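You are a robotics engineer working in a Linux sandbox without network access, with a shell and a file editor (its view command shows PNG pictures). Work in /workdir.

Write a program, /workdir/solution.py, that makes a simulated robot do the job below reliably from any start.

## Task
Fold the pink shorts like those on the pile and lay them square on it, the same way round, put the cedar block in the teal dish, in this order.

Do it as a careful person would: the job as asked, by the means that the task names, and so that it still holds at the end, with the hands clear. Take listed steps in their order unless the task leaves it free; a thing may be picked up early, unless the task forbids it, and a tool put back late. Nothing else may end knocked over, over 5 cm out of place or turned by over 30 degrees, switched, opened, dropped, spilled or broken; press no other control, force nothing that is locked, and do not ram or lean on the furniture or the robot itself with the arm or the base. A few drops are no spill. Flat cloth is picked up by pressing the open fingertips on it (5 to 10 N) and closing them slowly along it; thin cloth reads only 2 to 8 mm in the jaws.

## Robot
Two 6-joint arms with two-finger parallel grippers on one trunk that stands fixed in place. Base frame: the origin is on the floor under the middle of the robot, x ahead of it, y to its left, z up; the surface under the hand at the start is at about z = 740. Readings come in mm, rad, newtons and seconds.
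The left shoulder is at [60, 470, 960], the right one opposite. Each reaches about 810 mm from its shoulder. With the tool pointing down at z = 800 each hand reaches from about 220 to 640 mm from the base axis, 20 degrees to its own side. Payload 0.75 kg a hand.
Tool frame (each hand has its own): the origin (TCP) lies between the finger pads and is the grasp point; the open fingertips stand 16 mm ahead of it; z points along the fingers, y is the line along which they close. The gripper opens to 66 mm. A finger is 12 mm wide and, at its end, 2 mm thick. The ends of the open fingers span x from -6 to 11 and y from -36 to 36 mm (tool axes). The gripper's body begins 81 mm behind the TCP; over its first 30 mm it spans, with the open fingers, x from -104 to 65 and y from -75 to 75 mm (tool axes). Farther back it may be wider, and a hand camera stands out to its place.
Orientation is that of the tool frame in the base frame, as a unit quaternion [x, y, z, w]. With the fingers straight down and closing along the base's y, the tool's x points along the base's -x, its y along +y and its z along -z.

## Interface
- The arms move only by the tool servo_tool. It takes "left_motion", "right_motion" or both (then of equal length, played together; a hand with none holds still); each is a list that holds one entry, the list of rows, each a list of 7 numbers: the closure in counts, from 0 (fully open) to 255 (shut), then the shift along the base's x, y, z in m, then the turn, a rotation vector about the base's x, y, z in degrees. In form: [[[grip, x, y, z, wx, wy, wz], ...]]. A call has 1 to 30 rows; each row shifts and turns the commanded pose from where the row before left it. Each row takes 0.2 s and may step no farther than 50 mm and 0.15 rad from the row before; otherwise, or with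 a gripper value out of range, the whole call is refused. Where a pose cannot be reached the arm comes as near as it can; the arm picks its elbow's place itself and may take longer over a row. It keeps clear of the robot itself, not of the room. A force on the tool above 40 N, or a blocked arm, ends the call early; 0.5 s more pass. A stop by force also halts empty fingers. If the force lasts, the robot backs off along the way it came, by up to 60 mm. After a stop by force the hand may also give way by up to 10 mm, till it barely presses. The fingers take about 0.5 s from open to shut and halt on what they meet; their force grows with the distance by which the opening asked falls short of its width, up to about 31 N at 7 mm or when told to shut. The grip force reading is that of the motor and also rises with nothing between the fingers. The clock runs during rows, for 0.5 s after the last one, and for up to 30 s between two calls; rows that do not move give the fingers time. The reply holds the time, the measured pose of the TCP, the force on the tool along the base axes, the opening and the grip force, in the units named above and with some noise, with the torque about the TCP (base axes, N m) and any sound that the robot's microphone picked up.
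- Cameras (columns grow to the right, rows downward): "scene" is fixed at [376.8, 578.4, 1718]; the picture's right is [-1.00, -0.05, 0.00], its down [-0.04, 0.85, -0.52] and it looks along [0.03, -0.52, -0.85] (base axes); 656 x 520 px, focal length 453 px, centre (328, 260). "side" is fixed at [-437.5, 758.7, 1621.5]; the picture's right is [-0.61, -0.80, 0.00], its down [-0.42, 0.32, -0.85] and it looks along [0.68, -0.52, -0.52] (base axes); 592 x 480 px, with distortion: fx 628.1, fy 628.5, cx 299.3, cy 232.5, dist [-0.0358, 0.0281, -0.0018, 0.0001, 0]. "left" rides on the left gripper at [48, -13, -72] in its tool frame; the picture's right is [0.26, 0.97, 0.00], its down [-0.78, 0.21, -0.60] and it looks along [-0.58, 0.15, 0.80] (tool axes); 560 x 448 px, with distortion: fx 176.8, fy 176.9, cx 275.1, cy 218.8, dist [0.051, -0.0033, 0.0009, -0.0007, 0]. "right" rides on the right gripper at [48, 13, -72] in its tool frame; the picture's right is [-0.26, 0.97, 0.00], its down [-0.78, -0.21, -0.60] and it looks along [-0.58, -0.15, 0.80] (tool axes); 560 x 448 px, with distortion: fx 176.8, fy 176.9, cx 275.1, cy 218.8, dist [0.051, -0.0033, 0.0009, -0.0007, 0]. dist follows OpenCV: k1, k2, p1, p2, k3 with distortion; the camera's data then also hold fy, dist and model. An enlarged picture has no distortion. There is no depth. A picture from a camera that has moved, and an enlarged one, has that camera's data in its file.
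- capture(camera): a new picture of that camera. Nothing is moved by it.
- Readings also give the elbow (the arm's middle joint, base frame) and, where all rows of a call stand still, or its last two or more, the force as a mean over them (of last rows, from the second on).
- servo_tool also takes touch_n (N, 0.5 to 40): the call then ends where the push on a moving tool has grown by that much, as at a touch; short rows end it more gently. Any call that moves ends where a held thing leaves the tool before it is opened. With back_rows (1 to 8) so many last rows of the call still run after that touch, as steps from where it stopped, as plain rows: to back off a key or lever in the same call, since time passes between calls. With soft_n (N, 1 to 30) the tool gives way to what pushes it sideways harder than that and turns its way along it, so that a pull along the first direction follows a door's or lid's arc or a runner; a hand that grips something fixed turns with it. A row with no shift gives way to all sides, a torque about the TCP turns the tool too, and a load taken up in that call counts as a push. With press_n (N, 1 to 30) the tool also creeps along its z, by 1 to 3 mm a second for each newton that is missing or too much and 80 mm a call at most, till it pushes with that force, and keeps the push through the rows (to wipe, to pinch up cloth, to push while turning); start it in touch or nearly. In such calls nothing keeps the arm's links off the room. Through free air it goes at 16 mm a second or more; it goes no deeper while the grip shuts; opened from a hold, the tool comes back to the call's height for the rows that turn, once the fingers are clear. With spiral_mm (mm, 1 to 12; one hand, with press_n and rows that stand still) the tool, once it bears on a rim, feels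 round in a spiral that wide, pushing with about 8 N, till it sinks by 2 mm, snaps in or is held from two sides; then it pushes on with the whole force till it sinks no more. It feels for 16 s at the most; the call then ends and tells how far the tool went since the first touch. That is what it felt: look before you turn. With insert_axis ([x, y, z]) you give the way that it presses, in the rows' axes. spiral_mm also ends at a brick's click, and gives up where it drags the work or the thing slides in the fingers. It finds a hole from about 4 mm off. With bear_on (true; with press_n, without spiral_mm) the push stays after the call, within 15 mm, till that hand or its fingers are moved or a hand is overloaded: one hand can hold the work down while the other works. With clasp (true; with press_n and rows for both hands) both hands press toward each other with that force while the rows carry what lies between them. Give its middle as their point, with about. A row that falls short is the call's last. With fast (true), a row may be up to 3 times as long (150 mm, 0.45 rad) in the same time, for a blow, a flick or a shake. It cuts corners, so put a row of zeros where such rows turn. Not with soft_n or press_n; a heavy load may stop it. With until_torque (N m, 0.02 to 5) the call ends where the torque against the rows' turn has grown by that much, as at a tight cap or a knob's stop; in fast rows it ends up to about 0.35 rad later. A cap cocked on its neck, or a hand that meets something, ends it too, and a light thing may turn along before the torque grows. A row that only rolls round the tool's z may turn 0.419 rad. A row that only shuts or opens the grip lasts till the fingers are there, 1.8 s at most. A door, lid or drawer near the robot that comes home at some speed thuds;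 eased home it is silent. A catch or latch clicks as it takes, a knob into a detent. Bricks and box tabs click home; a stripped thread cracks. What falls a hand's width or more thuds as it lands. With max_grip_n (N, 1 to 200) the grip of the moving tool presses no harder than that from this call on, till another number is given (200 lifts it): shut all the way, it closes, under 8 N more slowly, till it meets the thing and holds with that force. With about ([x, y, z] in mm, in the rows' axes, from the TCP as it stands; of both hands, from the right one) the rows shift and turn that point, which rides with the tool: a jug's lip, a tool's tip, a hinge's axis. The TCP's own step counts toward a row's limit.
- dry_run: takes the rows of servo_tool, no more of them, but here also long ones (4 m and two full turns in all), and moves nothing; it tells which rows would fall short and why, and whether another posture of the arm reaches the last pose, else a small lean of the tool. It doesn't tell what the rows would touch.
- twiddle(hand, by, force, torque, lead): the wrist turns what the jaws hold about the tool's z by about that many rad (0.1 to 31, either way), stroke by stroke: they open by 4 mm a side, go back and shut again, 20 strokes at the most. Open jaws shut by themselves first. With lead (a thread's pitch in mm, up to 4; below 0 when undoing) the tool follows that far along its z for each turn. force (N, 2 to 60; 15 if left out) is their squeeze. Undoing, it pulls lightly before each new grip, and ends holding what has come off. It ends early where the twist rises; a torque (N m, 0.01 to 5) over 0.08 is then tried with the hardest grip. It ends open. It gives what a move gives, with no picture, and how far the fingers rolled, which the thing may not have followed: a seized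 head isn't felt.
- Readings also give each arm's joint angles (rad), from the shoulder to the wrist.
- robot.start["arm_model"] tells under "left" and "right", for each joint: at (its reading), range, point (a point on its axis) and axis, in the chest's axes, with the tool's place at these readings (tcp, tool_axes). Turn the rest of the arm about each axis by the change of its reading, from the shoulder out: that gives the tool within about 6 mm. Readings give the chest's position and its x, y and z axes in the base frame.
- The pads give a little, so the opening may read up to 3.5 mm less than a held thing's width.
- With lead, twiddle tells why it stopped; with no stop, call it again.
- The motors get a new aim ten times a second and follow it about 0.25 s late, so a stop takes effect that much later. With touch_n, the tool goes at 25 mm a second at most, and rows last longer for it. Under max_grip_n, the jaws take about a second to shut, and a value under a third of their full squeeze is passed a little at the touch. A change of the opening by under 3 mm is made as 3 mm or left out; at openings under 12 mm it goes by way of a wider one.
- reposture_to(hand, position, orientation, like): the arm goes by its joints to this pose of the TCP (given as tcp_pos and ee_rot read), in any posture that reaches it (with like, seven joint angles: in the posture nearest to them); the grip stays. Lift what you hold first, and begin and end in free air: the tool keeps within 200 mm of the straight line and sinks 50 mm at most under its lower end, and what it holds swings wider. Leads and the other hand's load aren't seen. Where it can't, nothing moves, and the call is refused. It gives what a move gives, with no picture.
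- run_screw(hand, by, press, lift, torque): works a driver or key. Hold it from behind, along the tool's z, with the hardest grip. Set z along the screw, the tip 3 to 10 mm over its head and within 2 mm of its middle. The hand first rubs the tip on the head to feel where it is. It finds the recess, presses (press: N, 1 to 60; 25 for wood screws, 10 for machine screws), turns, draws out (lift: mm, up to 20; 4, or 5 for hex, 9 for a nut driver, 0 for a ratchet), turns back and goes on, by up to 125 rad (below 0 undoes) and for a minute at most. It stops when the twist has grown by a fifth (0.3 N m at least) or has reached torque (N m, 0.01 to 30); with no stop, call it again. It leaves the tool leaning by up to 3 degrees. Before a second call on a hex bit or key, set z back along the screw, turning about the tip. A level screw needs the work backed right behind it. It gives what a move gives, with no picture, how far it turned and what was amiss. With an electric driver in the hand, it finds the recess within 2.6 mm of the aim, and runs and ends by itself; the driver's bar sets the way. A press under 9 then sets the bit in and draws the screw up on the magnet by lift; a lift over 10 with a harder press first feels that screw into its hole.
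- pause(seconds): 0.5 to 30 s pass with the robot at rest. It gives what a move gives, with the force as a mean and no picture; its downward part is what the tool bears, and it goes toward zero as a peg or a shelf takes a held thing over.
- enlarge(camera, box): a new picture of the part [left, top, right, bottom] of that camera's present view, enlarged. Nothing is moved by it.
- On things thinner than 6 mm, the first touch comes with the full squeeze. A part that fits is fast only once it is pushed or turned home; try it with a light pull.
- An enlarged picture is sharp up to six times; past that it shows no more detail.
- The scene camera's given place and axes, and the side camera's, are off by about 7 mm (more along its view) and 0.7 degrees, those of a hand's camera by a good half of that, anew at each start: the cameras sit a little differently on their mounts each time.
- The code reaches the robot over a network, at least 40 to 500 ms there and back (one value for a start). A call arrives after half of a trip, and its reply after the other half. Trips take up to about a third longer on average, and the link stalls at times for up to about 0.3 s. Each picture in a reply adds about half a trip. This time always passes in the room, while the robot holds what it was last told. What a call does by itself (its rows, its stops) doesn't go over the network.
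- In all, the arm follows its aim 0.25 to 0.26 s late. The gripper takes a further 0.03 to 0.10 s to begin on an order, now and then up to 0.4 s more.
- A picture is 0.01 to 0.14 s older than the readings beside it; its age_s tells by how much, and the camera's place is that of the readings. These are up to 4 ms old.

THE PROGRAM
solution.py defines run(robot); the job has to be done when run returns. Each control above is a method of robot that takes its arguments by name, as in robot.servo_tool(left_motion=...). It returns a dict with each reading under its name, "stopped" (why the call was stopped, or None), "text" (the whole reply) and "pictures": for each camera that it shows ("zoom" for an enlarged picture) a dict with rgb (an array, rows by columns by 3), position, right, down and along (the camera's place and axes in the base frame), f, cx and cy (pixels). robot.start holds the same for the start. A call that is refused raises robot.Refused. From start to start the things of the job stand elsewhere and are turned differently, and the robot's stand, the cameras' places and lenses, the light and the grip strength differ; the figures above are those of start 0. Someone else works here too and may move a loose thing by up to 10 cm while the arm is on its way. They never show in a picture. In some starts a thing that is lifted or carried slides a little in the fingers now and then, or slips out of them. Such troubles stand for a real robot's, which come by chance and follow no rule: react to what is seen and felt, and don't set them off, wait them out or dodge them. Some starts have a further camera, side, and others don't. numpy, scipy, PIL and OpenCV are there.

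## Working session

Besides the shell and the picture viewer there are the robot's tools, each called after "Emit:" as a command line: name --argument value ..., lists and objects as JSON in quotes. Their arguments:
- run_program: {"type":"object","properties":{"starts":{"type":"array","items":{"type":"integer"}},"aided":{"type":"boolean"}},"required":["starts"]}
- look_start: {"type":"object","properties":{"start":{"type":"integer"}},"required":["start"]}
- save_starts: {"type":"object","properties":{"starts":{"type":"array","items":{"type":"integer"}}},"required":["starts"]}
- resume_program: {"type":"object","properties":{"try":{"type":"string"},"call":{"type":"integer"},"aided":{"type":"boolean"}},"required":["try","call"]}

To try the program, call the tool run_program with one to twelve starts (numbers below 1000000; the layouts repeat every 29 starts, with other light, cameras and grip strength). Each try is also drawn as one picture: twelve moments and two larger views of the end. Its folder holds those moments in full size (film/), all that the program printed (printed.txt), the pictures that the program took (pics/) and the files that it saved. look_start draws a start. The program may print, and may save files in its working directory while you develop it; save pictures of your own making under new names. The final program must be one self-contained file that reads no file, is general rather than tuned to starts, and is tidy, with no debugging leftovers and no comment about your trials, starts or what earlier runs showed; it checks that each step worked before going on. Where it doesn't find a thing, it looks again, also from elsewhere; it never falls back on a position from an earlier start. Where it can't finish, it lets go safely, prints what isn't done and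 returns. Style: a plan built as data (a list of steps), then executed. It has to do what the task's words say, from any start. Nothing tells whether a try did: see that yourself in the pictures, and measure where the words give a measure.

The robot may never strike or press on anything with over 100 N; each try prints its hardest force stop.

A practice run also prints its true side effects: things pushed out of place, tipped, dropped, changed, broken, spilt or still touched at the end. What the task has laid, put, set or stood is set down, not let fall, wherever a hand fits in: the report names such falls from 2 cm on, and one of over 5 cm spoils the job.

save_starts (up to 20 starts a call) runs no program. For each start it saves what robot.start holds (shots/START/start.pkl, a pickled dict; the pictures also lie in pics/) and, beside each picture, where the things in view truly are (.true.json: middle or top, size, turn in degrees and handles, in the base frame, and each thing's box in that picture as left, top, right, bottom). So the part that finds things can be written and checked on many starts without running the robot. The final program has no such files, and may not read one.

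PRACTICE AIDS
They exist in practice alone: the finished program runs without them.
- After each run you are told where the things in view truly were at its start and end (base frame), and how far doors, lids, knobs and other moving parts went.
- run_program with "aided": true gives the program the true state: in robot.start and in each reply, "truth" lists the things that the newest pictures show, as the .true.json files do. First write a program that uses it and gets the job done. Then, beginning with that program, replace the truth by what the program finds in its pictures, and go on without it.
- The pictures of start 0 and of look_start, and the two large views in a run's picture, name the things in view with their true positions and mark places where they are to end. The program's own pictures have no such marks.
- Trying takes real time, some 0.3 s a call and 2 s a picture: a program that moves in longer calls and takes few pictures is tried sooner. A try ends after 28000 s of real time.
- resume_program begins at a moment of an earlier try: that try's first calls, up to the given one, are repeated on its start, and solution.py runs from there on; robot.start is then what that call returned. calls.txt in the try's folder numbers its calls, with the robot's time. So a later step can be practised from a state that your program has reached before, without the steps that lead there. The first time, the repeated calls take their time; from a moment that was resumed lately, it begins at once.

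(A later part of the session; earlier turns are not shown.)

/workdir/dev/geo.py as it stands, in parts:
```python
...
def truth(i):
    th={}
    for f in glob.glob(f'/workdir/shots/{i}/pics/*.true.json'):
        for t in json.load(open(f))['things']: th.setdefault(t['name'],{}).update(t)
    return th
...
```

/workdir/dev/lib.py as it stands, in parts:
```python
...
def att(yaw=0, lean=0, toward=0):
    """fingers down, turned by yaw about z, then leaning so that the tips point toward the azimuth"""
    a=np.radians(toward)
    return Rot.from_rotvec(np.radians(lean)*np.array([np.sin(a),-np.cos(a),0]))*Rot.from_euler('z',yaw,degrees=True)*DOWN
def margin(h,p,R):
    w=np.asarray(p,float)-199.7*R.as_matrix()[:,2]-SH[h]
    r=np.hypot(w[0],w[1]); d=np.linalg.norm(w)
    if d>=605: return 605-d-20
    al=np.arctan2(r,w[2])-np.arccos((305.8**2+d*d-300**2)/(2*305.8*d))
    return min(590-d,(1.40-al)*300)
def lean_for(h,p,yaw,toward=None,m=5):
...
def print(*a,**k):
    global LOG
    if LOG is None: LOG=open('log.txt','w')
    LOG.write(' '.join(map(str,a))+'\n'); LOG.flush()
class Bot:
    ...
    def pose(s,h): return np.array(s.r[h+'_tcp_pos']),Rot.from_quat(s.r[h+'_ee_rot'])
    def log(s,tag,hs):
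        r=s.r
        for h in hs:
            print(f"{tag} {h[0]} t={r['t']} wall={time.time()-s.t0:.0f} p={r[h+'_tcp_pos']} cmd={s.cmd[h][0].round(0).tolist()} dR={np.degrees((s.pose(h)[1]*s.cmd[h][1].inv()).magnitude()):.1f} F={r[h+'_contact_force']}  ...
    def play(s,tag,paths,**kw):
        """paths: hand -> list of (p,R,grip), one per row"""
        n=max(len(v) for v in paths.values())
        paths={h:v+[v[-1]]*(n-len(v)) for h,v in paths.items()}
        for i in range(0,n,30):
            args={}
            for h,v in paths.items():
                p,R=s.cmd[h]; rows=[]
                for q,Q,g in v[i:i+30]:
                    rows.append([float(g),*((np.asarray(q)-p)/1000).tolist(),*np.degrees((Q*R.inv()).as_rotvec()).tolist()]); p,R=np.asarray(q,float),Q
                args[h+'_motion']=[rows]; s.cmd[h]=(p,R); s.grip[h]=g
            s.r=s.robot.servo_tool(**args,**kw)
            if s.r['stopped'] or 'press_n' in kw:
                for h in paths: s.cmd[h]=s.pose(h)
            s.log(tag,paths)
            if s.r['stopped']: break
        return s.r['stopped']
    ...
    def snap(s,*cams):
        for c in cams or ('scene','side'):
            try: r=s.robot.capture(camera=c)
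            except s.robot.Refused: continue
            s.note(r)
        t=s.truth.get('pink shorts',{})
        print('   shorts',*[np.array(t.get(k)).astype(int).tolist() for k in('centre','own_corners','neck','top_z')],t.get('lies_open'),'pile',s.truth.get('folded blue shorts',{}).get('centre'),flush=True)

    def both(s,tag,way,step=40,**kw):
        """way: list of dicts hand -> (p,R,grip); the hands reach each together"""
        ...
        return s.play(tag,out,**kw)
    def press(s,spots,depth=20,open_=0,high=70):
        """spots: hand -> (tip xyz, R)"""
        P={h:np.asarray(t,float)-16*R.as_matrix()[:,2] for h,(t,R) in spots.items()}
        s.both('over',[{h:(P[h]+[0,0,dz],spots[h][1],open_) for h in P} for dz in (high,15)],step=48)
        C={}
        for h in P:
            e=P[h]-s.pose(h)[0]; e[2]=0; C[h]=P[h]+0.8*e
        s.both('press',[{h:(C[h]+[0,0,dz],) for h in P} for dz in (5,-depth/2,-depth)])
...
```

```bash
cd /workdir; cut -c1-230 runs/005_start33/log.txt; python3 dev/mv.py scene 5 380 005_start33:2,3,4,5,7 005_start3:2,4,5,6,7 005_start7:2,4,5,6,7 005_start24:2,4,5,6,7
```

```text
over r t=3.4 wall=4 p=[436.6, -166.1, 777.2] cmd=[440.0, -165.0, 773.0] dR=0.5 F=[0.2, 0.8, 3.8] w=66.0 g=0.0  
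over l t=3.4 wall=4 p=[439.2, 347.0, 778.8] cmd=[440.0, 345.0, 773.0] dR=0.9 F=[2.3, -2.1, 3.7] w=66.0 g=0.0  
press r t=4.6 wall=11 p=[444.1, -160.5, 759.3] cmd=[443.0, -164.0, 738.0] dR=1.8 F=[-11.6, -8.4, 29.2] w=66.0 g=0.0  
press l t=4.6 wall=11 p=[444.7, 345.1, 757.7] cmd=[441.0, 343.0, 738.0] dR=1.3 F=[-13.5, 4.4, 32.0] w=65.3 g=0.1  
shut l t=6.6 wall=32 p=[448.5, 343.6, 758.3] cmd=[448.0, 344.0, 758.0] dR=0.0 F=[-3.0, 1.2, 5.0] w=38.4 g=1.2 stopped in row 2 (left hand): the held thing left the tool; the commanded pose is now the  
shut r t=6.6 wall=32 p=[443.9, -156.7, 758.9] cmd=[444.0, -157.0, 759.0] dR=0.0 F=[-4.0, -2.4, 3.9] w=38.4 g=1.4 stopped in row 2 (left hand): the held thing left the tool; the commanded pose is now the  
shut l t=7.8 wall=45 p=[448.9, 343.3, 758.6] cmd=[448.0, 344.0, 758.0] dR=0.1 F=[2.2, -0.4, 1.1] w=3.7 g=28.3  
shut r t=7.8 wall=45 p=[444.1, -155.8, 760.0] cmd=[444.0, -157.0, 759.0] dR=0.2 F=[-3.7, -2.3, 4.0] w=5.8 g=27.8  
   shorts [479, 94, 743] [[292, -242, 749], [289, 429, 744], [701, 296, 745], [708, -98, 749]] [705, 97, 743] 768 0.94 pile [407.0, -418.0, 764.0]
   !! reach lift right [ 558. -165. 1050.] -61
lift r t=10.8 wall=73 p=[531.8, -158.0, 984.1] cmd=[558.0, -165.0, 1050.0] dR=0.9 F=[8.7, 7.0, -2.6] w=3.2 g=27.7  right hand out of reach, approached as far as the arm can: row 10 (row 10: the arm is stretched; short by 29.0 mm a
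lift l t=10.8 wall=73 p=[544.9, 337.1, 1016.9] cmd=[558.0, 345.0, 1050.0] dR=0.7 F=[-18.3, 2.7, -7.4] w=3.7 g=27.9  right hand out of reach, approached as far as the arm can: row 10 (row 10: the arm is stretched; short by 29.0 mm 
   shorts [543, 97, 872] [[527, -192, 799], [562, 390, 825], [579, 305, 748], [615, -79, 747]] [582, 108, 741] 1026 0.18 pile [407.0, -418.0, 764.0]
lay r t=13.2 wall=92 p=[399.0, -163.4, 837.9] cmd=[428.0, -165.0, 900.0] dR=0.7 F=[10.5, 9.8, -4.3] w=3.2 g=27.5  
lay l t=13.2 wall=92 p=[413.8, 343.8, 864.4] cmd=[428.0, 345.0, 900.0] dR=1.0 F=[11.0, -4.8, -4.2] w=3.7 g=28.0  
   shorts [443, 97, 768] [[480, -219, 741], [468, 403, 741], [563, 308, 744], [605, -79, 749]] [584, 111, 742] 873 0.45 pile [407.0, -418.0, 764.0]
lay r t=15.7 wall=114 p=[308.4, -162.9, 758.2] cmd=[308.0, -163.0, 758.0] dR=0.0 F=[-0.7, 0.7, 4.1] w=3.5 g=27.9 stopped in row 9 (right hand): the force on the tool passed its limit at 48 N (the reading right hand out of reach, a
lay l t=15.7 wall=114 p=[294.7, 342.2, 759.7] cmd=[295.0, 342.0, 760.0] dR=0.0 F=[0.1, 1.0, 11.9] w=3.9 g=27.9 stopped in row 9 (right hand): the force on the tool passed its limit at 48 N (the reading right hand out of reach, app
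   shorts [404, 94, 745] [[465, -225, 742], [462, 402, 741], [548, 300, 748], [567, -93, 749]] [559, 101, 742] 769 0.61 pile [407.0, -418.0, 764.0]
open r t=18.8 wall=132 p=[307.0, -167.6, 898.2] cmd=[308.0, -163.0, 908.0] dR=1.4 F=[2.3, 1.3, -5.6] w=66.0 g=0.2  stops so far: 1, the hardest at 48 N
open l t=18.8 wall=132 p=[292.6, 345.1, 905.4] cmd=[295.0, 342.0, 910.0] dR=2.2 F=[-0.6, -0.2, -6.5] w=65.8 g=0.1  stops so far: 1, the hardest at 48 N
   shorts [405, 94, 745] [[466, -225, 742], [463, 402, 741], [548, 300, 747], [567, -93, 749]] [559, 101, 742] 764 0.61 pile [407.0, -418.0, 764.0]
park r t=23.4 wall=138 p=[201.1, -715.5, 1076.9] cmd=[200.0, -720.0, 1080.0] dR=0.6 F=[-3.6, 6.3, -5.3] w=66.0 g=0.0  stops so far: 1, the hardest at 48 N
over l t=26.8 wall=142 p=[381.1, 269.9, 779.7] cmd=[378.0, 270.0, 777.0] dR=1.0 F=[1.7, -1.6, 3.9] w=65.8 g=0.1  stops so far: 1, the hardest at 48 N
press l t=28.2 wall=149 p=[383.1, 268.9, 760.4] cmd=[383.0, 269.0, 760.0] dR=0.0 F=[-0.5, 0.4, 5.7] w=65.8 g=0.4 stopped in row 3 (left hand): the force on the tool passed its limit at 42 N (the readings stops so far: 2, the harde
shut l t=32.1 wall=175 p=[383.5, 265.4, 761.9] cmd=[383.0, 269.0, 761.0] dR=0.7 F=[-1.6, 0.2, 3.3] w=8.5 g=15.4  stops so far: 2, the hardest at 48 N
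   shorts [406, 103, 746] [[457, -219, 743], [466, 385, 742], [543, 313, 745], [566, -81, 750]] [560, 114, 742] 771 0.58 pile [407.0, -418.0, 764.0]
lift l t=33.6 wall=186 p=[372.7, 270.3, 889.4] cmd=[378.0, 270.0, 900.0] dR=1.6 F=[1.1, 1.0, -8.0] w=6.9 g=11.6  stops so far: 2, the hardest at 48 N
   shorts [394, 133, 783] [[450, -179, 744], [444, 264, 741], [429, 343, 773], [566, -16, 750]] [535, 177, 747] 897 0.45 pile [407.0, -418.0, 764.0]
```

View /workdir/dev/v.png

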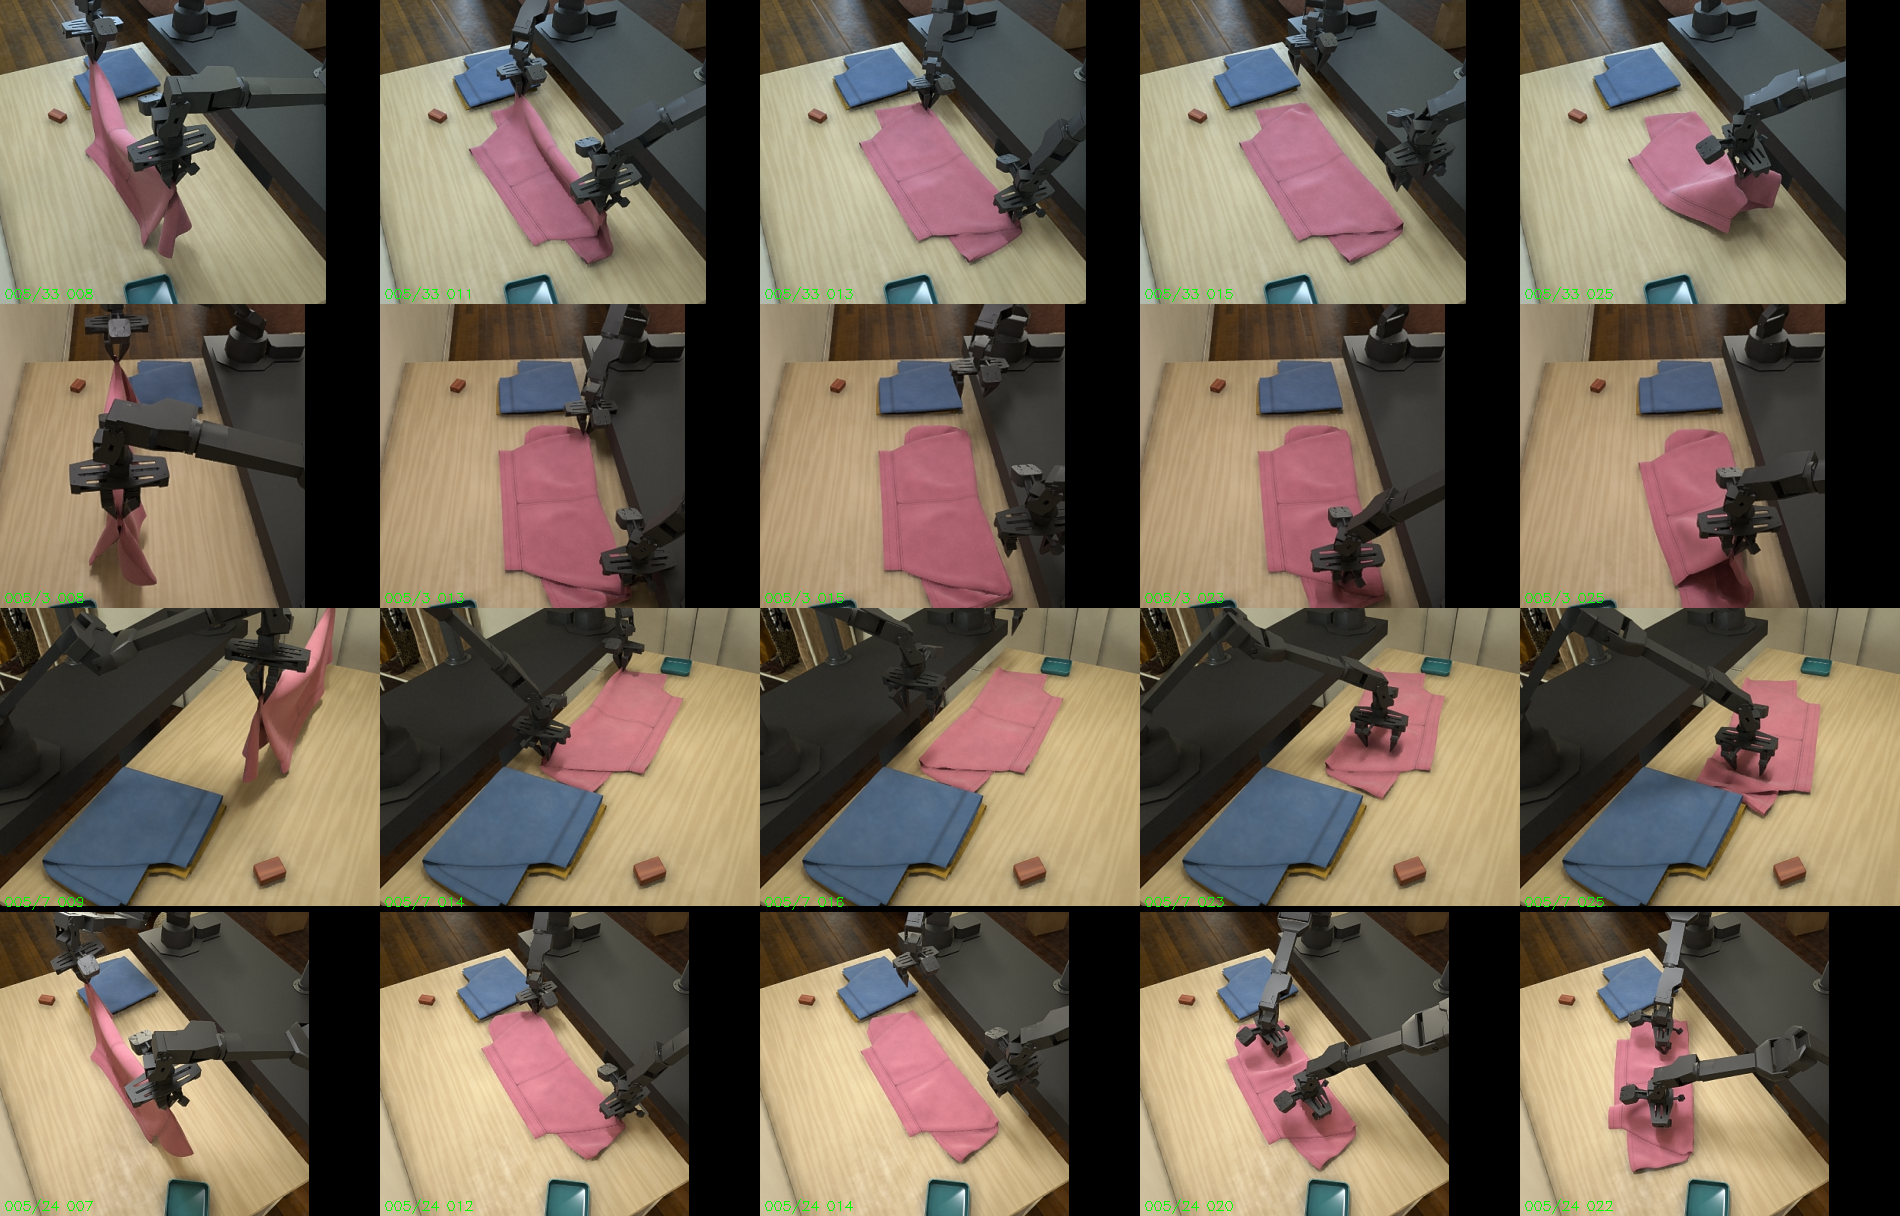

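```bash
cd /workdir; for s in 8 28 37 1; do echo == $s; cut -c1-150 runs/005_start$s/log.txt | grep -v -e ^park -e ^over; done; python3 dev/mv.py scene 5 380 005_start8:1,2 005_start28:2,3 005_start37:1 005_start1:1,2,3,5,6
```

```text
== 8
press r t=3.2 wall=10 p=[372.7, -149.3, 757.8] cmd=[372.0, -151.0, 740.0] dR=1.4 F=[-5.9, -5.4, 26.9] w=65.9 g=0.3  
press l t=3.2 wall=10 p=[477.6, 130.0, 758.8] cmd=[475.0, 129.0, 740.0] dR=1.5 F=[-10.7, 9.4, 20.7] w=65.9 g=0.0  
turn r t=5.0 wall=31 p=[462.8, -142.9, 758.5] cmd=[474.0, -160.0, 740.0] dR=2.1 F=[-15.2, -5.2, 21.8] w=65.5 g=0.0  
turn l t=5.0 wall=31 p=[483.4, 134.1, 760.0] cmd=[473.0, 138.0, 740.0] dR=3.2 F=[11.7, -8.0, 15.2] w=65.5 g=0.2  
   shorts [455, -16, 744] [[333, -350, 741], [192, 293, 745], [668, 190, 745], [668, -203, 749]] [670, -9, 742] 781 0.9 pile [333.0, -503.0, 764.0]
   !! reach turn right [ 569. -140.  740.] -22
turn r t=7.0 wall=60 p=[555.1, -129.2, 758.1] cmd=[569.0, -140.0, 740.0] dR=2.9 F=[-17.3, -7.9, 18.4] w=65.5 g=0.1  right hand out of reach, approache
turn l t=7.0 wall=60 p=[440.5, 127.2, 760.0] cmd=[418.0, 118.0, 740.0] dR=2.9 F=[10.6, -3.7, 17.5] w=65.5 g=0.1  right hand out of reach, approached a
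   shorts [490, -11, 745] [[521, -371, 742], [148, 185, 745], [571, 264, 745], [763, -81, 749]] [668, 90, 743] 783 0.86 pile [333.0, -503.0, 764.0]
== 28
press r t=6.1 wall=7 p=[407.9, -473.3, 783.4] cmd=[406.0, -473.0, 770.0] dR=1.1 F=[-5.0, 0.9, 24.5] w=65.9 g=0.1  
slide r t=7.4 wall=10 p=[410.0, -491.0, 783.6] cmd=[406.0, -513.0, 770.0] dR=2.4 F=[-6.8, 11.3, 23.9] w=64.0 g=0.0  
   shorts [426, 40, 743] [[188, -277, 746], [188, 357, 746], [668, 239, 746], [667, -155, 750]] [668, 40, 743] 757 1.0 pile [410.0, -491.0, 760.0]
open r t=9.7 wall=14 p=[400.6, -512.7, 835.6] cmd=[406.0, -513.0, 840.0] dR=1.6 F=[-0.7, -1.0, -6.7] w=65.9 g=0.0  
press r t=14.0 wall=25 p=[418.8, -17.5, 757.4] cmd=[422.0, -19.0, 740.0] dR=1.1 F=[-10.1, -11.8, 20.5] w=65.9 g=0.2  
slide r t=15.3 wall=37 p=[443.5, -4.8, 757.8] cmd=[492.0, -19.0, 740.0] dR=1.8 F=[-14.3, -13.2, 18.1] w=65.9 g=0.1  right hand out of reach, approache
   shorts [433, 47, 743] [[208, -247, 745], [188, 356, 745], [668, 239, 745], [663, -152, 749]] [669, 42, 742] 768 0.98 pile [410.0, -491.0, 760.0]
slide r t=17.0 wall=53 p=[447.3, -58.2, 758.6] cmd=[492.0, -79.0, 740.0] dR=2.9 F=[8.2, 14.6, 14.3] w=64.7 g=0.0  
   shorts [442, 22, 743] [[200, -245, 743], [190, 309, 745], [662, 228, 745], [687, -165, 749]] [682, 30, 742] 773 0.96 pile [410.0, -495.0, 764.0]
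== 37
press l t=5.3 wall=5 p=[214.6, 276.0, 833.2] cmd=[217.0, 274.0, 738.0] dR=1.0 F=[4.1, -5.2, -1.0] w=65.9 g=0.0  left hand out of reach, approached as 
shut l t=8.2 wall=8 p=[213.4, 276.7, 832.2] cmd=[217.0, 274.0, 738.0] dR=0.8 F=[3.5, -2.8, -3.1] w=0.0 g=26.1  
   shorts [426, -10, 743] [[188, -327, 746], [188, 307, 746], [668, 189, 746], [667, -205, 750]] [668, -10, 743] 757 1.0 pile [333.0, -503.0, 764.0]
fold l t=11.0 wall=12 p=[216.4, 94.4, 940.7] cmd=[218.0, 90.0, 850.0] dR=0.4 F=[-3.6, 9.2, -0.6] w=0.0 g=25.7  
   shorts [426, -10, 743] [[188, -327, 746], [188, 307, 746], [668, 189, 746], [667, -205, 750]] [668, -10, 743] 757 1.0 pile [333.0, -503.0, 764.0]
fold l t=14.2 wall=17 p=[214.8, -208.9, 859.7] cmd=[218.0, -210.0, 770.0] dR=0.4 F=[0.1, 0.5, 3.4] w=0.0 g=25.9  
   shorts [426, -10, 743] [[188, -327, 746], [188, 307, 746], [668, 189, 746], [667, -205, 750]] [668, -10, 743] 757 1.0 pile [333.0, -503.0, 764.0]
open l t=16.9 wall=20 p=[216.3, -212.1, 923.5] cmd=[218.0, -210.0, 840.0] dR=0.8 F=[-4.9, 17.2, -2.2] w=66.0 g=0.0  
   shorts [426, -10, 743] [[188, -327, 746], [188, 307, 746], [668, 189, 746], [667, -205, 750]] [668, -10, 743] 757 1.0 pile [333.0, -503.0, 764.0]
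== 1
press r t=4.3 wall=12 p=[638.9, -180.1, 764.9] cmd=[639.0, -180.0, 765.0] dR=0.0 F=[19.8, 11.0, -0.6] w=66.1 g=0.1 stopped in row 3 (left hand): the f
press l t=4.3 wall=12 p=[635.2, 163.2, 759.4] cmd=[635.0, 163.0, 759.0] dR=0.0 F=[-9.6, 3.4, 8.3] w=65.8 g=0.0 stopped in row 3 (left hand): the force
shut l t=16.9 wall=121 p=[634.6, 161.8, 759.5] cmd=[635.0, 163.0, 760.0] dR=0.8 F=[17.0, -9.6, -0.2] w=3.8 g=4.9  stops so far: 1, the hardest at 40 N
shut r t=16.9 wall=121 p=[635.6, -179.7, 764.3] cmd=[639.0, -180.0, 765.0] dR=0.9 F=[9.9, 5.0, -0.3] w=3.1 g=6.5  stops so far: 1, the hardest at 40 N
   shorts [432, -10, 742] [[201, -331, 743], [190, 304, 744], [652, 167, 751], [657, -180, 754]] [671, -5, 742] 765 1.0 pile [329.0, -504.0, 764.0]
lift r t=21.2 wall=148 p=[447.5, -173.1, 1261.9] cmd=[438.0, -180.0, 1270.0] dR=2.0 F=[2.1, 1.0, -6.1] w=3.1 g=6.8  stops so far: 1, the hardest at 40
lift l t=21.2 wall=148 p=[448.6, 151.8, 1261.7] cmd=[438.0, 160.0, 1270.0] dR=1.7 F=[1.3, -0.6, -6.7] w=3.5 g=5.0  stops so far: 1, the hardest at 40 
   shorts [447, -5, 1034] [[389, -209, 801], [395, 239, 797], [471, 156, 1268], [480, -160, 1267]] [515, -6, 1214] 1284 0.18 pile [329.0, -504.0, 764.
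lay r t=23.5 wall=161 p=[625.3, -179.5, 1216.5] cmd=[620.0, -180.0, 1220.0] dR=1.7 F=[-13.6, -7.2, -7.5] w=3.1 g=6.6  stops so far: 1, the hardest at 
lay l t=23.5 wall=161 p=[626.9, 156.5, 1217.7] cmd=[620.0, 160.0, 1220.0] dR=1.2 F=[-13.4, 7.8, -9.1] w=3.5 g=4.7  stops so far: 1, the hardest at 40 
   shorts [644, 0, 989] [[583, -204, 749], [575, 178, 748], [650, 163, 1229], [654, -158, 1222]] [690, -2, 1179] 1238 0.15 pile [329.0, -504.0, 764.0]
lay r t=26.3 wall=175 p=[454.7, -177.9, 1006.6] cmd=[450.0, -180.0, 1000.0] dR=0.5 F=[5.5, 4.8, 0.6] w=3.1 g=6.7  stops so far: 1, the hardest at 40 N
lay l t=26.3 wall=175 p=[455.5, 156.2, 1003.6] cmd=[450.0, 160.0, 1000.0] dR=1.1 F=[10.5, -8.8, 1.1] w=3.5 g=4.0  stops so far: 1, the hardest at 40 N
   shorts [502, -6, 824] [[569, -241, 742], [560, 199, 741], [476, 160, 997], [485, -173, 994]] [497, -6, 951] 1010 0.44 pile [329.0, -504.0, 764.0]
lay r t=29.2 wall=190 p=[232.5, -177.9, 780.1] cmd=[230.0, -180.0, 765.0] dR=0.6 F=[2.6, 1.7, 4.1] w=3.1 g=6.0  stops so far: 1, the hardest at 40 N
lay l t=29.2 wall=190 p=[235.8, 157.5, 779.5] cmd=[230.0, 160.0, 765.0] dR=1.5 F=[2.6, -2.5, 3.6] w=3.5 g=4.8  stops so far: 1, the hardest at 40 N
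   shorts [407, -11, 748] [[539, -240, 741], [546, 191, 741], [250, 162, 767], [256, -185, 765]] [264, -9, 762] 789 0.83 pile [329.0, -504.0, 764.0]
open r t=32.0 wall=201 p=[229.6, -182.7, 916.9] cmd=[230.0, -180.0, 915.0] dR=1.6 F=[-0.3, 0.6, -6.2] w=66.1 g=0.0  stops so far: 1, the hardest at 40
open l t=32.0 wall=201 p=[232.3, 163.5, 916.2] cmd=[230.0, 160.0, 915.0] dR=1.3 F=[-0.7, -0.1, -7.1] w=65.5 g=0.1  stops so far: 1, the hardest at 40 
   shorts [408, -11, 746] [[540, -240, 741], [547, 191, 741], [266, 174, 759], [265, -190, 758]] [263, -9, 745] 776 0.83 pile [329.0, -504.0, 764.0]
```

View /workdir/dev/v.png

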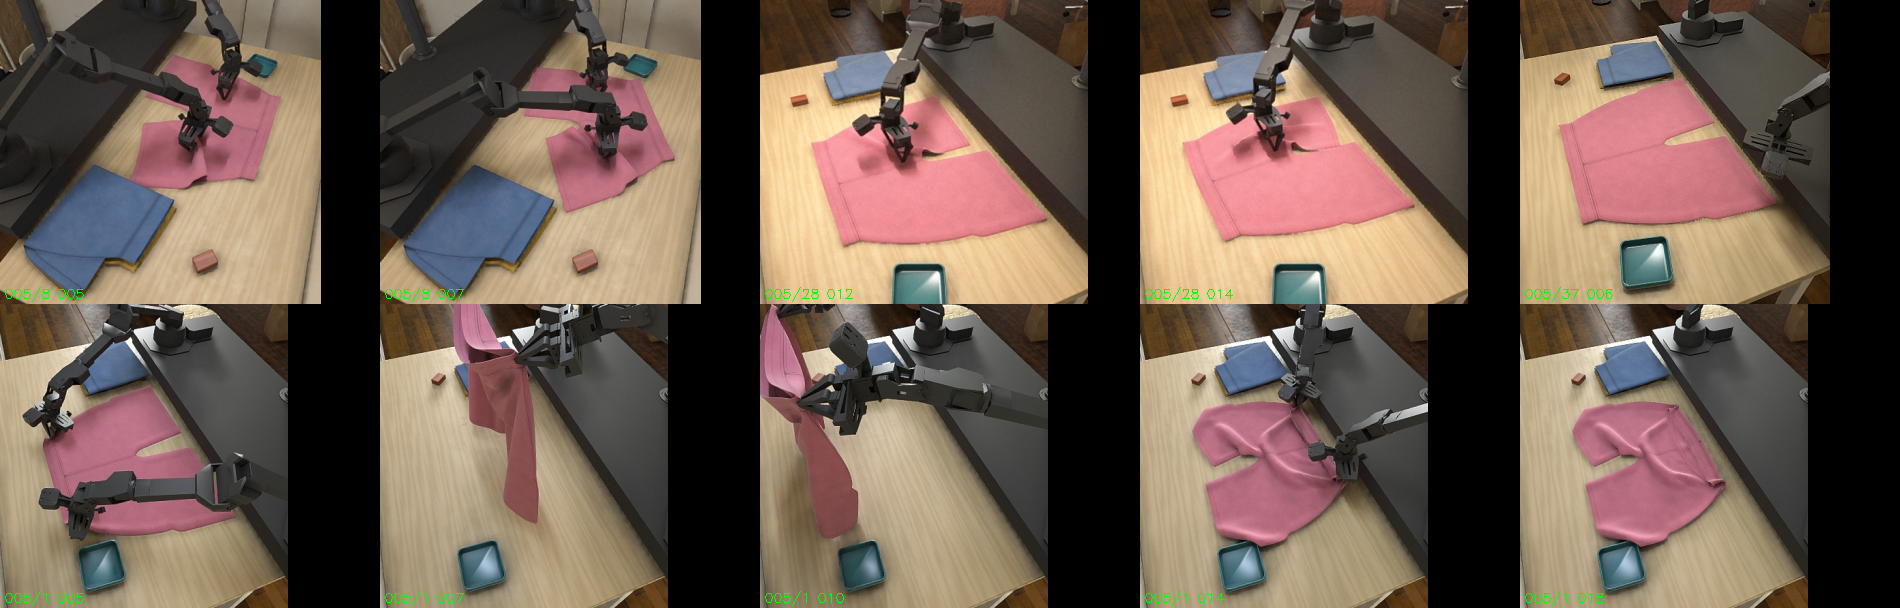

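```bash
cd /workdir; python3 - <<'E'
s=open('dev/lib.py').read()
s=s[:s.index("    def press(s,spots")]
s=s.replace("if s.r['stopped'] or 'press_n' in kw:\n                for h in paths: s.cmd[h]=s.pose(h)","for h in paths:\n                if s.r['stopped'] or 'press_n' in kw or h+' hand out of reach' in s.r['text']: s.cmd[h]=s.pose(h)")
s=s.replace("'stopped')))","'stopped','stops so')))").replace("l[:120]","l[:220]")
s=s.replace("p={r[h+'_tcp_pos']} cmd={s.cmd[h][0].round(0).tolist()}","p={np.round(r[h+'_tcp_pos']).astype(int).tolist()} c={s.cmd[h][0].round().astype(int).tolist()}").replace("F={r[h+'_contact_force']}","F={np.round(r[h+'_contact_force']).astype(int).tolist()}").replace(" wall={"," W={")
s+='''    def press(s,spots,depth=10,open_=0,high=70):
        """spots: hand -> (tip xyz, R)"""
        P={h:tcp_for(t,R) for h,(t,R) in spots.items()}
        s.both('over',[{h:(P[h]+[0,0,dz],spots[h][1],open_) for h in P} for dz in (high,12)],step=48)
        C={}
        for h in P:
            e=P[h]-s.pose(h)[0]; e[2]=0; C[h]=P[h]+0.8*e
        s.both('press',[{h:(C[h]+[0,0,dz],) for h in P} for dz in (3,-depth/2,-depth)])
    def shut(s,hs,rows=4,to=255):
        paths={h:[(s.cmd[h][0],s.cmd[h][1],g) for g in np.linspace(s.grip[h],to,rows+1)[1:]] for h in hs}
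        s.play('shut',paths)
    def pinch(s,spots,depth=10,rows=4,open_=0,high=70):
        s.press(spots,depth,open_,high); s.shut(list(spots),rows)
    def release(s,hs,up=70,off=None,g=0):
        off=off or {}
        s.shut(hs,1,g)
        s.both('up',[{h:(s.cmd[h][0]+[0,0,up]+off.get(h,0),None,g) for h in hs}])
    def park(s,hs=('left','right')):
        s.both('park',[{h:([220,720*(1 if h=='left' else -1),1080],att(45 if h=='left' else -45),0) for h in hs}],step=48)
def tcp_for(tip,R):
    m=R.as_matrix(); low=min(m[2,0]*11,m[2,0]*-6)
    return np.asarray(tip,float)-16*m[:,2]-[0,0,low]
def aim(h,tip,yaw0,spread=30,m=3,maxlean=45):
    """closing line level and near yaw0; least skew and lean that reach"""
    best=None
    for dy in np.arange(-spread,spread+1,5):
        for l in range(-maxlean,maxlean+1,3):
            R=att(yaw0+dy,l,yaw0+dy); g=min(margin(h,tcp_for(tip,R)+[0,0,z],R) for z in(-10,60))
            c=abs(dy)+0.6*abs(l)+20*max(0,m-g)
            if best is None or c<best[0]: best=(c,R,g,dy,l)
    return best[1:]
'''
open('dev/lib.py','w').write(s)
E
cat > solution.py <<'E'
import sys; sys.path.insert(0,'/workdir/dev')
from lib import *
L,Rr='left','right'
def run(robot):
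    b=Bot(robot); T=b.truth['pink shorts']; xh=T['own_corners'][0][0]; yc=T['neck'][1]; S=b.start
    if S==24:
        b.park()
        def probe(h,p,R):
            q,Q=b.cmd[h]; a=np.array([max(p[0],300),p[1],950.]); rows=[]
            for t,T_ in ((a,R),(np.array([p[0],p[1],950.]),R),(np.array(p,float),R)):
                rows.append([0,*((t-q)/1000).tolist(),*np.degrees((T_*Q.inv()).as_rotvec()).tolist()]); q,Q=t,T_
            return robot.dry_run(**{h+'_motion':[rows]})['text']
        for h,y,z in ((L,0,758),(L,280,758),(Rr,-560,790),(L,-200,790)):
          for yaw in (0,90,-90,45,-45):
            for lean in (0,20):
                out=[]
                for x in (170,190,210,230,250,270):
                    R=att(yaw,lean,180)
                    if y==-200: R=att(yaw,45+lean/2,-80)
                    t=probe(h,[x,y,z],R); out.append('.' if 'short' not in t else 'X')
                    if x==190 and lean==0 and yaw==0: print(t)
                print(h,y,z,yaw,lean,''.join(out))
        return
    far=L if yc>0 else Rr; near=Rr if far==L else L; sg=1 if far==L else -1
    mode={33:'M2',3:'M3',8:'M2d',37:'M3',19:'M2t',7:'M3g',28:'M2d',10:'M3'}[S]
    xf=xh+445
    while aim(far,[xf,yc,742],0)[1]<0: xf-=5
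    RF,_,dy,l=aim(far,[xf,yc,742],0); print('far',xf,dy,l)
    xn=xh+{'M3':70,'M3g':150}.get(mode,215)
    RN=aim(near,[xn,yc,742],0,spread=10)[0]
    if mode=='M3':
        b.press({L:([xh+75,yc+130,742],att(-90)),Rr:([xh+75,yc-130,742],att(90))},depth=9)
        b.both('join',[{L:(b.cmd[L][0]+[0,-36,0],),Rr:(b.cmd[Rr][0]+[0,36,0],)}],step=12); b.release([L,Rr],up=60,off={L:[0,60,0],Rr:[0,-60,0]}); b.snap('scene')
        b.both('sep',[{far:([xf-60,yc+sg*200,880],RF)}])
    else:
        b.both('sep',[{far:([xf-100,yc+sg*200,950],RF),near:([xn-50,yc-sg*100,950],RN)}])
    b.pinch({far:([xf,yc,742],RF),near:([xn,yc,742],RN)}); b.snap('scene')
    D=xf-xn+ (6 if mode!='M3' else 0)
    yf=110 if far==L else 40; x1=min(xf,560 if mode!='M3' else 600)
    def w(y,z,dx=0,tilt=0):
        a=np.radians(tilt); pf=np.array([x1+dx,y,z+D/2*np.sin(a)]); pn=pf-D*np.array([np.cos(a),0,np.sin(a)])
        def o(h,p,R0,yaw): return R0 if margin(h,p,R0)>5 else lean_for(h,p,yaw)
        return {far:(pf,o(far,pf,RF,dy)),near:(pn,o(near,pn,RN,0))}
    tl=15 if mode=='M2t' else 0; dd=-90 if mode=='M2d' else 0
    ys=yf-200 if far==Rr else -30
    b.both('lift',[w(yc,800,xf-x1),w(yc,900,dd,tl),w(yc,1080,dd,tl)],step=35); b.snap()
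    b.both('lay',[w(ys,1070,dd,tl),w((ys+yf)/2,900,dd*0.6,tl)],step=30); b.snap('scene')
    b.both('lay',[w(yf-30,800,dd*0.2),w(yf,768)],step=25)
    b.release([L,Rr],up=120,off={L:[-30,80,0],Rr:[-30,-80,0]}); b.park(); b.snap()
E
```

```text
(no output)
```

Emit:
run_program --starts '[33,3,8,37,19,7,28,10,24]' --aided true

```text
start 33: the program ran to its end; ended at 26 s after 16 calls; force stops 0; side effects: none; picture: runs/006_start33/film.png
truly, at the start (base frame, mm): pink shorts middle [476.0, 90.0, 743.0], its own corners (two of the hem, then the upper outer ends) [[238.0, -227.0, 746.0], [238.0, 407.0, 746.0], [718.0, 289.0, 746.0], [717.0, -105.0, 750.0]], the middle of its top edge [718.0, 90.0, 743.0], 100% lying open; cedar block middle [651.0, -271.0, 751.0], turned -57.0 degrees; teal dish top [627.0, 440.0, 744.0], turned -99.0 degrees; folded blue shorts middle [407.0, -418.0, 764.0], turned -89.0 degrees; folded yellow shorts middle [414.0, -424.0, 748.0], turned -91.0 degrees; teal dish middle [627.0, 440.0, 751.0], turned -99.0 degrees
truly, at the end (base frame, mm): pink shorts middle [476.0, 90.0, 742.0], its own corners (two of the hem, then the upper outer ends) [[239.0, -228.0, 744.0], [238.0, 408.0, 744.0], [718.0, 289.0, 745.0], [718.0, -104.0, 749.0]], the middle of its top edge [717.0, 91.0, 742.0], 100% lying open; cedar block middle [651.0, -271.0, 751.0], turned -57.0 degrees; teal dish top [627.0, 440.0, 744.0], turned -99.0 degrees

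start 3: the program ran to its end; ended at 42 s after 22 calls; force stops 1, the hardest at 42 N; side effects: none; picture: runs/006_start3/film.png
truly, at the start (base frame, mm): pink shorts middle [426.0, 90.0, 743.0], its own corners (two of the hem, then the upper outer ends) [[188.0, -227.0, 746.0], [188.0, 407.0, 746.0], [668.0, 289.0, 746.0], [667.0, -105.0, 750.0]], the middle of its top edge [668.0, 90.0, 743.0], 100% lying open; cedar block middle [638.0, -433.0, 751.0], turned -116.0 degrees; teal dish top [612.0, 424.0, 744.0], turned -82.0 degrees; folded blue shorts middle [359.0, -423.0, 764.0], turned -89.0 degrees; folded yellow shorts middle [365.0, -428.0, 748.0], turned -92.0 degrees; teal dish middle [612.0, 424.0, 751.0], turned -82.0 degrees
truly, at the end (base frame, mm): pink shorts middle [533.0, 24.0, 755.0], its own corners (two of the hem, then the upper outer ends) [[351.0, -166.0, 743.0], [535.0, 272.0, 743.0], [666.0, -10.0, 743.0], [646.0, -32.0, 747.0]], the middle of its top edge [637.0, 108.0, 790.0], 42% lying open; cedar block middle [638.0, -433.0, 751.0], turned -116.0 degrees; teal dish top [612.0, 424.0, 744.0], turned -82.0 degrees

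start 8: the program ran to its end; ended at 17 s after 16 calls; force stops 0; side effects: none; picture: runs/006_start8/film.png
truly, at the start (base frame, mm): pink shorts middle [426.0, -10.0, 743.0], its own corners (two of the hem, then the upper outer ends) [[188.0, -327.0, 746.0], [188.0, 307.0, 746.0], [668.0, 189.0, 746.0], [667.0, -205.0, 750.0]], the middle of its top edge [668.0, -10.0, 743.0], 100% lying open; cedar block middle [614.0, -477.0, 751.0], turned 45.0 degrees; teal dish top [555.0, 341.0, 744.0], turned -103.0 degrees; teal dish middle [555.0, 341.0, 751.0], turned -103.0 degrees; folded blue shorts middle [333.0, -503.0, 764.0], turned -94.0 degrees
truly, at the end (base frame, mm): pink shorts middle [426.0, -10.0, 742.0], its own corners (two of the hem, then the upper outer ends) [[188.0, -328.0, 744.0], [188.0, 308.0, 745.0], [668.0, 189.0, 745.0], [667.0, -205.0, 749.0]], the middle of its top edge [667.0, -10.0, 742.0], 100% lying open; cedar block middle [614.0, -477.0, 751.0], turned 45.0 degrees; teal dish top [555.0, 341.0, 744.0], turned -103.0 degrees; folded blue shorts middle [333.0, -503.0, 764.0], turned -94.0 degrees; folded yellow shorts middle [339.0, -509.0, 748.0], turned -97.0 degrees

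start 37: the program ran to its end; ended at 42 s after 22 calls; force stops 1, the hardest at 43 N; side effects: none; picture: runs/006_start37/film.png
truly, at the start (base frame, mm): pink shorts middle [426.0, -10.0, 743.0], its own corners (two of the hem, then the upper outer ends) [[188.0, -327.0, 746.0], [188.0, 307.0, 746.0], [668.0, 189.0, 746.0], [667.0, -205.0, 750.0]], the middle of its top edge [668.0, -10.0, 743.0], 100% lying open; cedar block middle [614.0, -477.0, 751.0], turned 45.0 degrees; teal dish top [555.0, 341.0, 744.0], turned -103.0 degrees; teal dish middle [555.0, 341.0, 751.0], turned -103.0 degrees
truly, at the end (base frame, mm): pink shorts middle [423.0, -86.0, 755.0], its own corners (two of the hem, then the upper outer ends) [[168.0, -171.0, 747.0], [261.0, 21.0, 741.0], [636.0, -131.0, 741.0], [604.0, -142.0, 759.0]], the middle of its top edge [647.0, 47.0, 758.0], 43% lying open; cedar block middle [614.0, -477.0, 751.0], turned 45.0 degrees; teal dish top [555.0, 341.0, 744.0], turned -103.0 degrees; folded blue shorts middle [333.0, -503.0, 764.0], turned -94.0 degrees; folded yellow shorts middle [339.0, -509.0, 748.0], turned -97.0 degrees; teal dish middle [555.0, 341.0, 751.0], turned -103.0 degrees

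start 19: the program ran to its end; ended at 25 s after 16 calls; force stops 0; side effects: none; picture: runs/006_start19/film.png
truly, at the start (base frame, mm): pink shorts middle [476.0, -60.0, 743.0], its own corners (two of the hem, then the upper outer ends) [[238.0, -377.0, 746.0], [238.0, 257.0, 746.0], [718.0, 139.0, 746.0], [717.0, -255.0, 750.0]], the middle of its top edge [718.0, -60.0, 743.0], 100% lying open; cedar block middle [721.0, -427.0, 751.0], turned -169.0 degrees; teal dish top [585.0, 321.0, 744.0], turned -84.0 degrees; folded blue shorts middle [391.0, -545.0, 764.0], turned -83.0 degrees; folded yellow shorts middle [398.0, -550.0, 748.0], turned -86.0 degrees; teal dish middle [585.0, 321.0, 751.0], turned -84.0 degrees
truly, at the end (base frame, mm): pink shorts middle [425.0, -58.0, 754.0], its own corners (two of the hem, then the upper outer ends) [[292.0, -101.0, 741.0], [283.0, -37.0, 742.0], [610.0, -73.0, 741.0], [599.0, -164.0, 750.0]], the middle of its top edge [617.0, 30.0, 747.0], 41% lying open; cedar block middle [721.0, -427.0, 751.0], turned -169.0 degrees; teal dish top [585.0, 321.0, 744.0], turned -84.0 degrees; folded blue shorts middle [391.0, -545.0, 764.0], turned -83.0 degrees; folded yellow shorts middle [398.0, -550.0, 748.0], turned -86.0 degrees

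start 7: the program ran to its end; ended at 31 s after 16 calls; force stops 0; side effects: none; picture: runs/006_start7/film.png
truly, at the start (base frame, mm): pink shorts middle [476.0, 40.0, 743.0], its own corners (two of the hem, then the upper outer ends) [[238.0, -277.0, 746.0], [238.0, 357.0, 746.0], [718.0, 239.0, 746.0], [717.0, -155.0, 750.0]], the middle of its top edge [718.0, 40.0, 743.0], 100% lying open; cedar block middle [646.0, -395.0, 751.0], turned -134.0 degrees; teal dish top [451.0, 439.0, 744.0], turned -82.0 degrees; teal dish middle [451.0, 439.0, 751.0], turned -82.0 degrees; folded blue shorts middle [367.0, -443.0, 764.0], turned -84.0 degrees; folded yellow shorts middle [373.0, -448.0, 748.0], turned -87.0 degrees
truly, at the end (base frame, mm): pink shorts middle [507.0, 17.0, 757.0], its own corners (two of the hem, then the upper outer ends) [[340.0, -180.0, 743.0], [512.0, 239.0, 745.0], [585.0, -16.0, 758.0], [658.0, 2.0, 749.0]], the middle of its top edge [602.0, 121.0, 756.0], 39% lying open; cedar block middle [646.0, -395.0, 751.0], turned -134.0 degrees; teal dish top [451.0, 439.0, 744.0], turned -82.0 degrees

start 28: the program ran to its end; ended at 29 s after 16 calls; force stops 0; side effects: none; picture: runs/006_start28/film.png
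truly, at the start (base frame, mm): pink shorts middle [426.0, 40.0, 743.0], its own corners (two of the hem, then the upper outer ends) [[188.0, -277.0, 746.0], [188.0, 357.0, 746.0], [668.0, 239.0, 746.0], [667.0, -155.0, 750.0]], the middle of its top edge [668.0, 40.0, 743.0], 100% lying open; cedar block middle [655.0, -400.0, 751.0], turned 0.0 degrees; teal dish top [550.0, 409.0, 744.0], turned -112.0 degrees; folded blue shorts middle [406.0, -473.0, 764.0], turned -90.0 degrees; teal dish middle [550.0, 409.0, 751.0], turned -112.0 degrees
truly, at the end (base frame, mm): pink shorts middle [349.0, 32.0, 756.0], its own corners (two of the hem, then the upper outer ends) [[139.0, -51.0, 743.0], [216.0, 119.0, 742.0], [525.0, 32.0, 742.0], [553.0, -64.0, 741.0]], the middle of its top edge [576.0, 108.0, 780.0], 35% lying open; cedar block middle [655.0, -400.0, 751.0], turned 0.0 degrees; teal dish top [550.0, 409.0, 744.0], turned -112.0 degrees; folded blue shorts middle [406.0, -473.0, 764.0], turned -90.0 degrees

start 10: the program ran to its end; ended at 38 s after 22 calls; force stops 1, the hardest at 40 N; side effects: none; picture: runs/006_start10/film.png
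truly, at the start (base frame, mm): pink shorts middle [476.0, -60.0, 743.0], its own corners (two of the hem, then the upper outer ends) [[238.0, -377.0, 746.0], [238.0, 257.0, 746.0], [718.0, 139.0, 746.0], [717.0, -255.0, 750.0]], the middle of its top edge [718.0, -60.0, 743.0], 100% lying open; cedar block middle [615.0, -551.0, 751.0], turned 141.0 degrees; teal dish top [531.0, 336.0, 744.0], turned -76.0 degrees; folded blue shorts middle [410.0, -549.0, 764.0], turned -85.0 degrees; folded yellow shorts middle [417.0, -554.0, 748.0], turned -88.0 degrees; teal dish middle [531.0, 336.0, 751.0], turned -76.0 degrees
truly, at the end (base frame, mm): pink shorts middle [552.0, -91.0, 754.0], its own corners (two of the hem, then the upper outer ends) [[331.0, -321.0, 743.0], [491.0, 121.0, 744.0], [714.0, -89.0, 753.0], [633.0, -155.0, 745.0]], the middle of its top edge [681.0, 23.0, 762.0], 46% lying open; cedar block middle [615.0, -551.0, 751.0], turned 141.0 degrees; teal dish top [531.0, 336.0, 744.0], turned -76.0 degrees; teal dish middle [531.0, 336.0, 751.0], turned -76.0 degrees; folded blue shorts middle [410.0, -549.0, 764.0], turned -85.0 degrees

start 24: the program ran to its end; ended at 42 s after 241 calls; force stops 0; side effects: none; picture: runs/006_start24/film.png
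truly, at the start (base frame, mm): pink shorts middle [476.0, 40.0, 743.0], its own corners (two of the hem, then the upper outer ends) [[238.0, -277.0, 746.0], [238.0, 357.0, 746.0], [718.0, 239.0, 746.0], [717.0, -155.0, 750.0]], the middle of its top edge [718.0, 40.0, 743.0], 100% lying open; cedar block middle [634.0, -488.0, 751.0], turned 139.0 degrees; teal dish top [551.0, 437.0, 744.0], turned -125.0 degrees; folded blue shorts middle [379.0, -448.0, 764.0], turned -84.0 degrees; folded yellow shorts middle [386.0, -453.0, 748.0], turned -87.0 degrees
truly, at the end (base frame, mm): pink shorts middle [476.0, 40.0, 743.0], its own corners (two of the hem, then the upper outer ends) [[238.0, -277.0, 746.0], [238.0, 357.0, 746.0], [718.0, 239.0, 746.0], [717.0, -155.0, 750.0]], the middle of its top edge [718.0, 40.0, 743.0], 100% lying open; cedar block middle [634.0, -488.0, 751.0], turned 139.0 degrees; teal dish top [551.0, 437.0, 744.0], turned -125.0 degrees; folded blue shorts middle [379.0, -448.0, 764.0], turned -84.0 degrees
```

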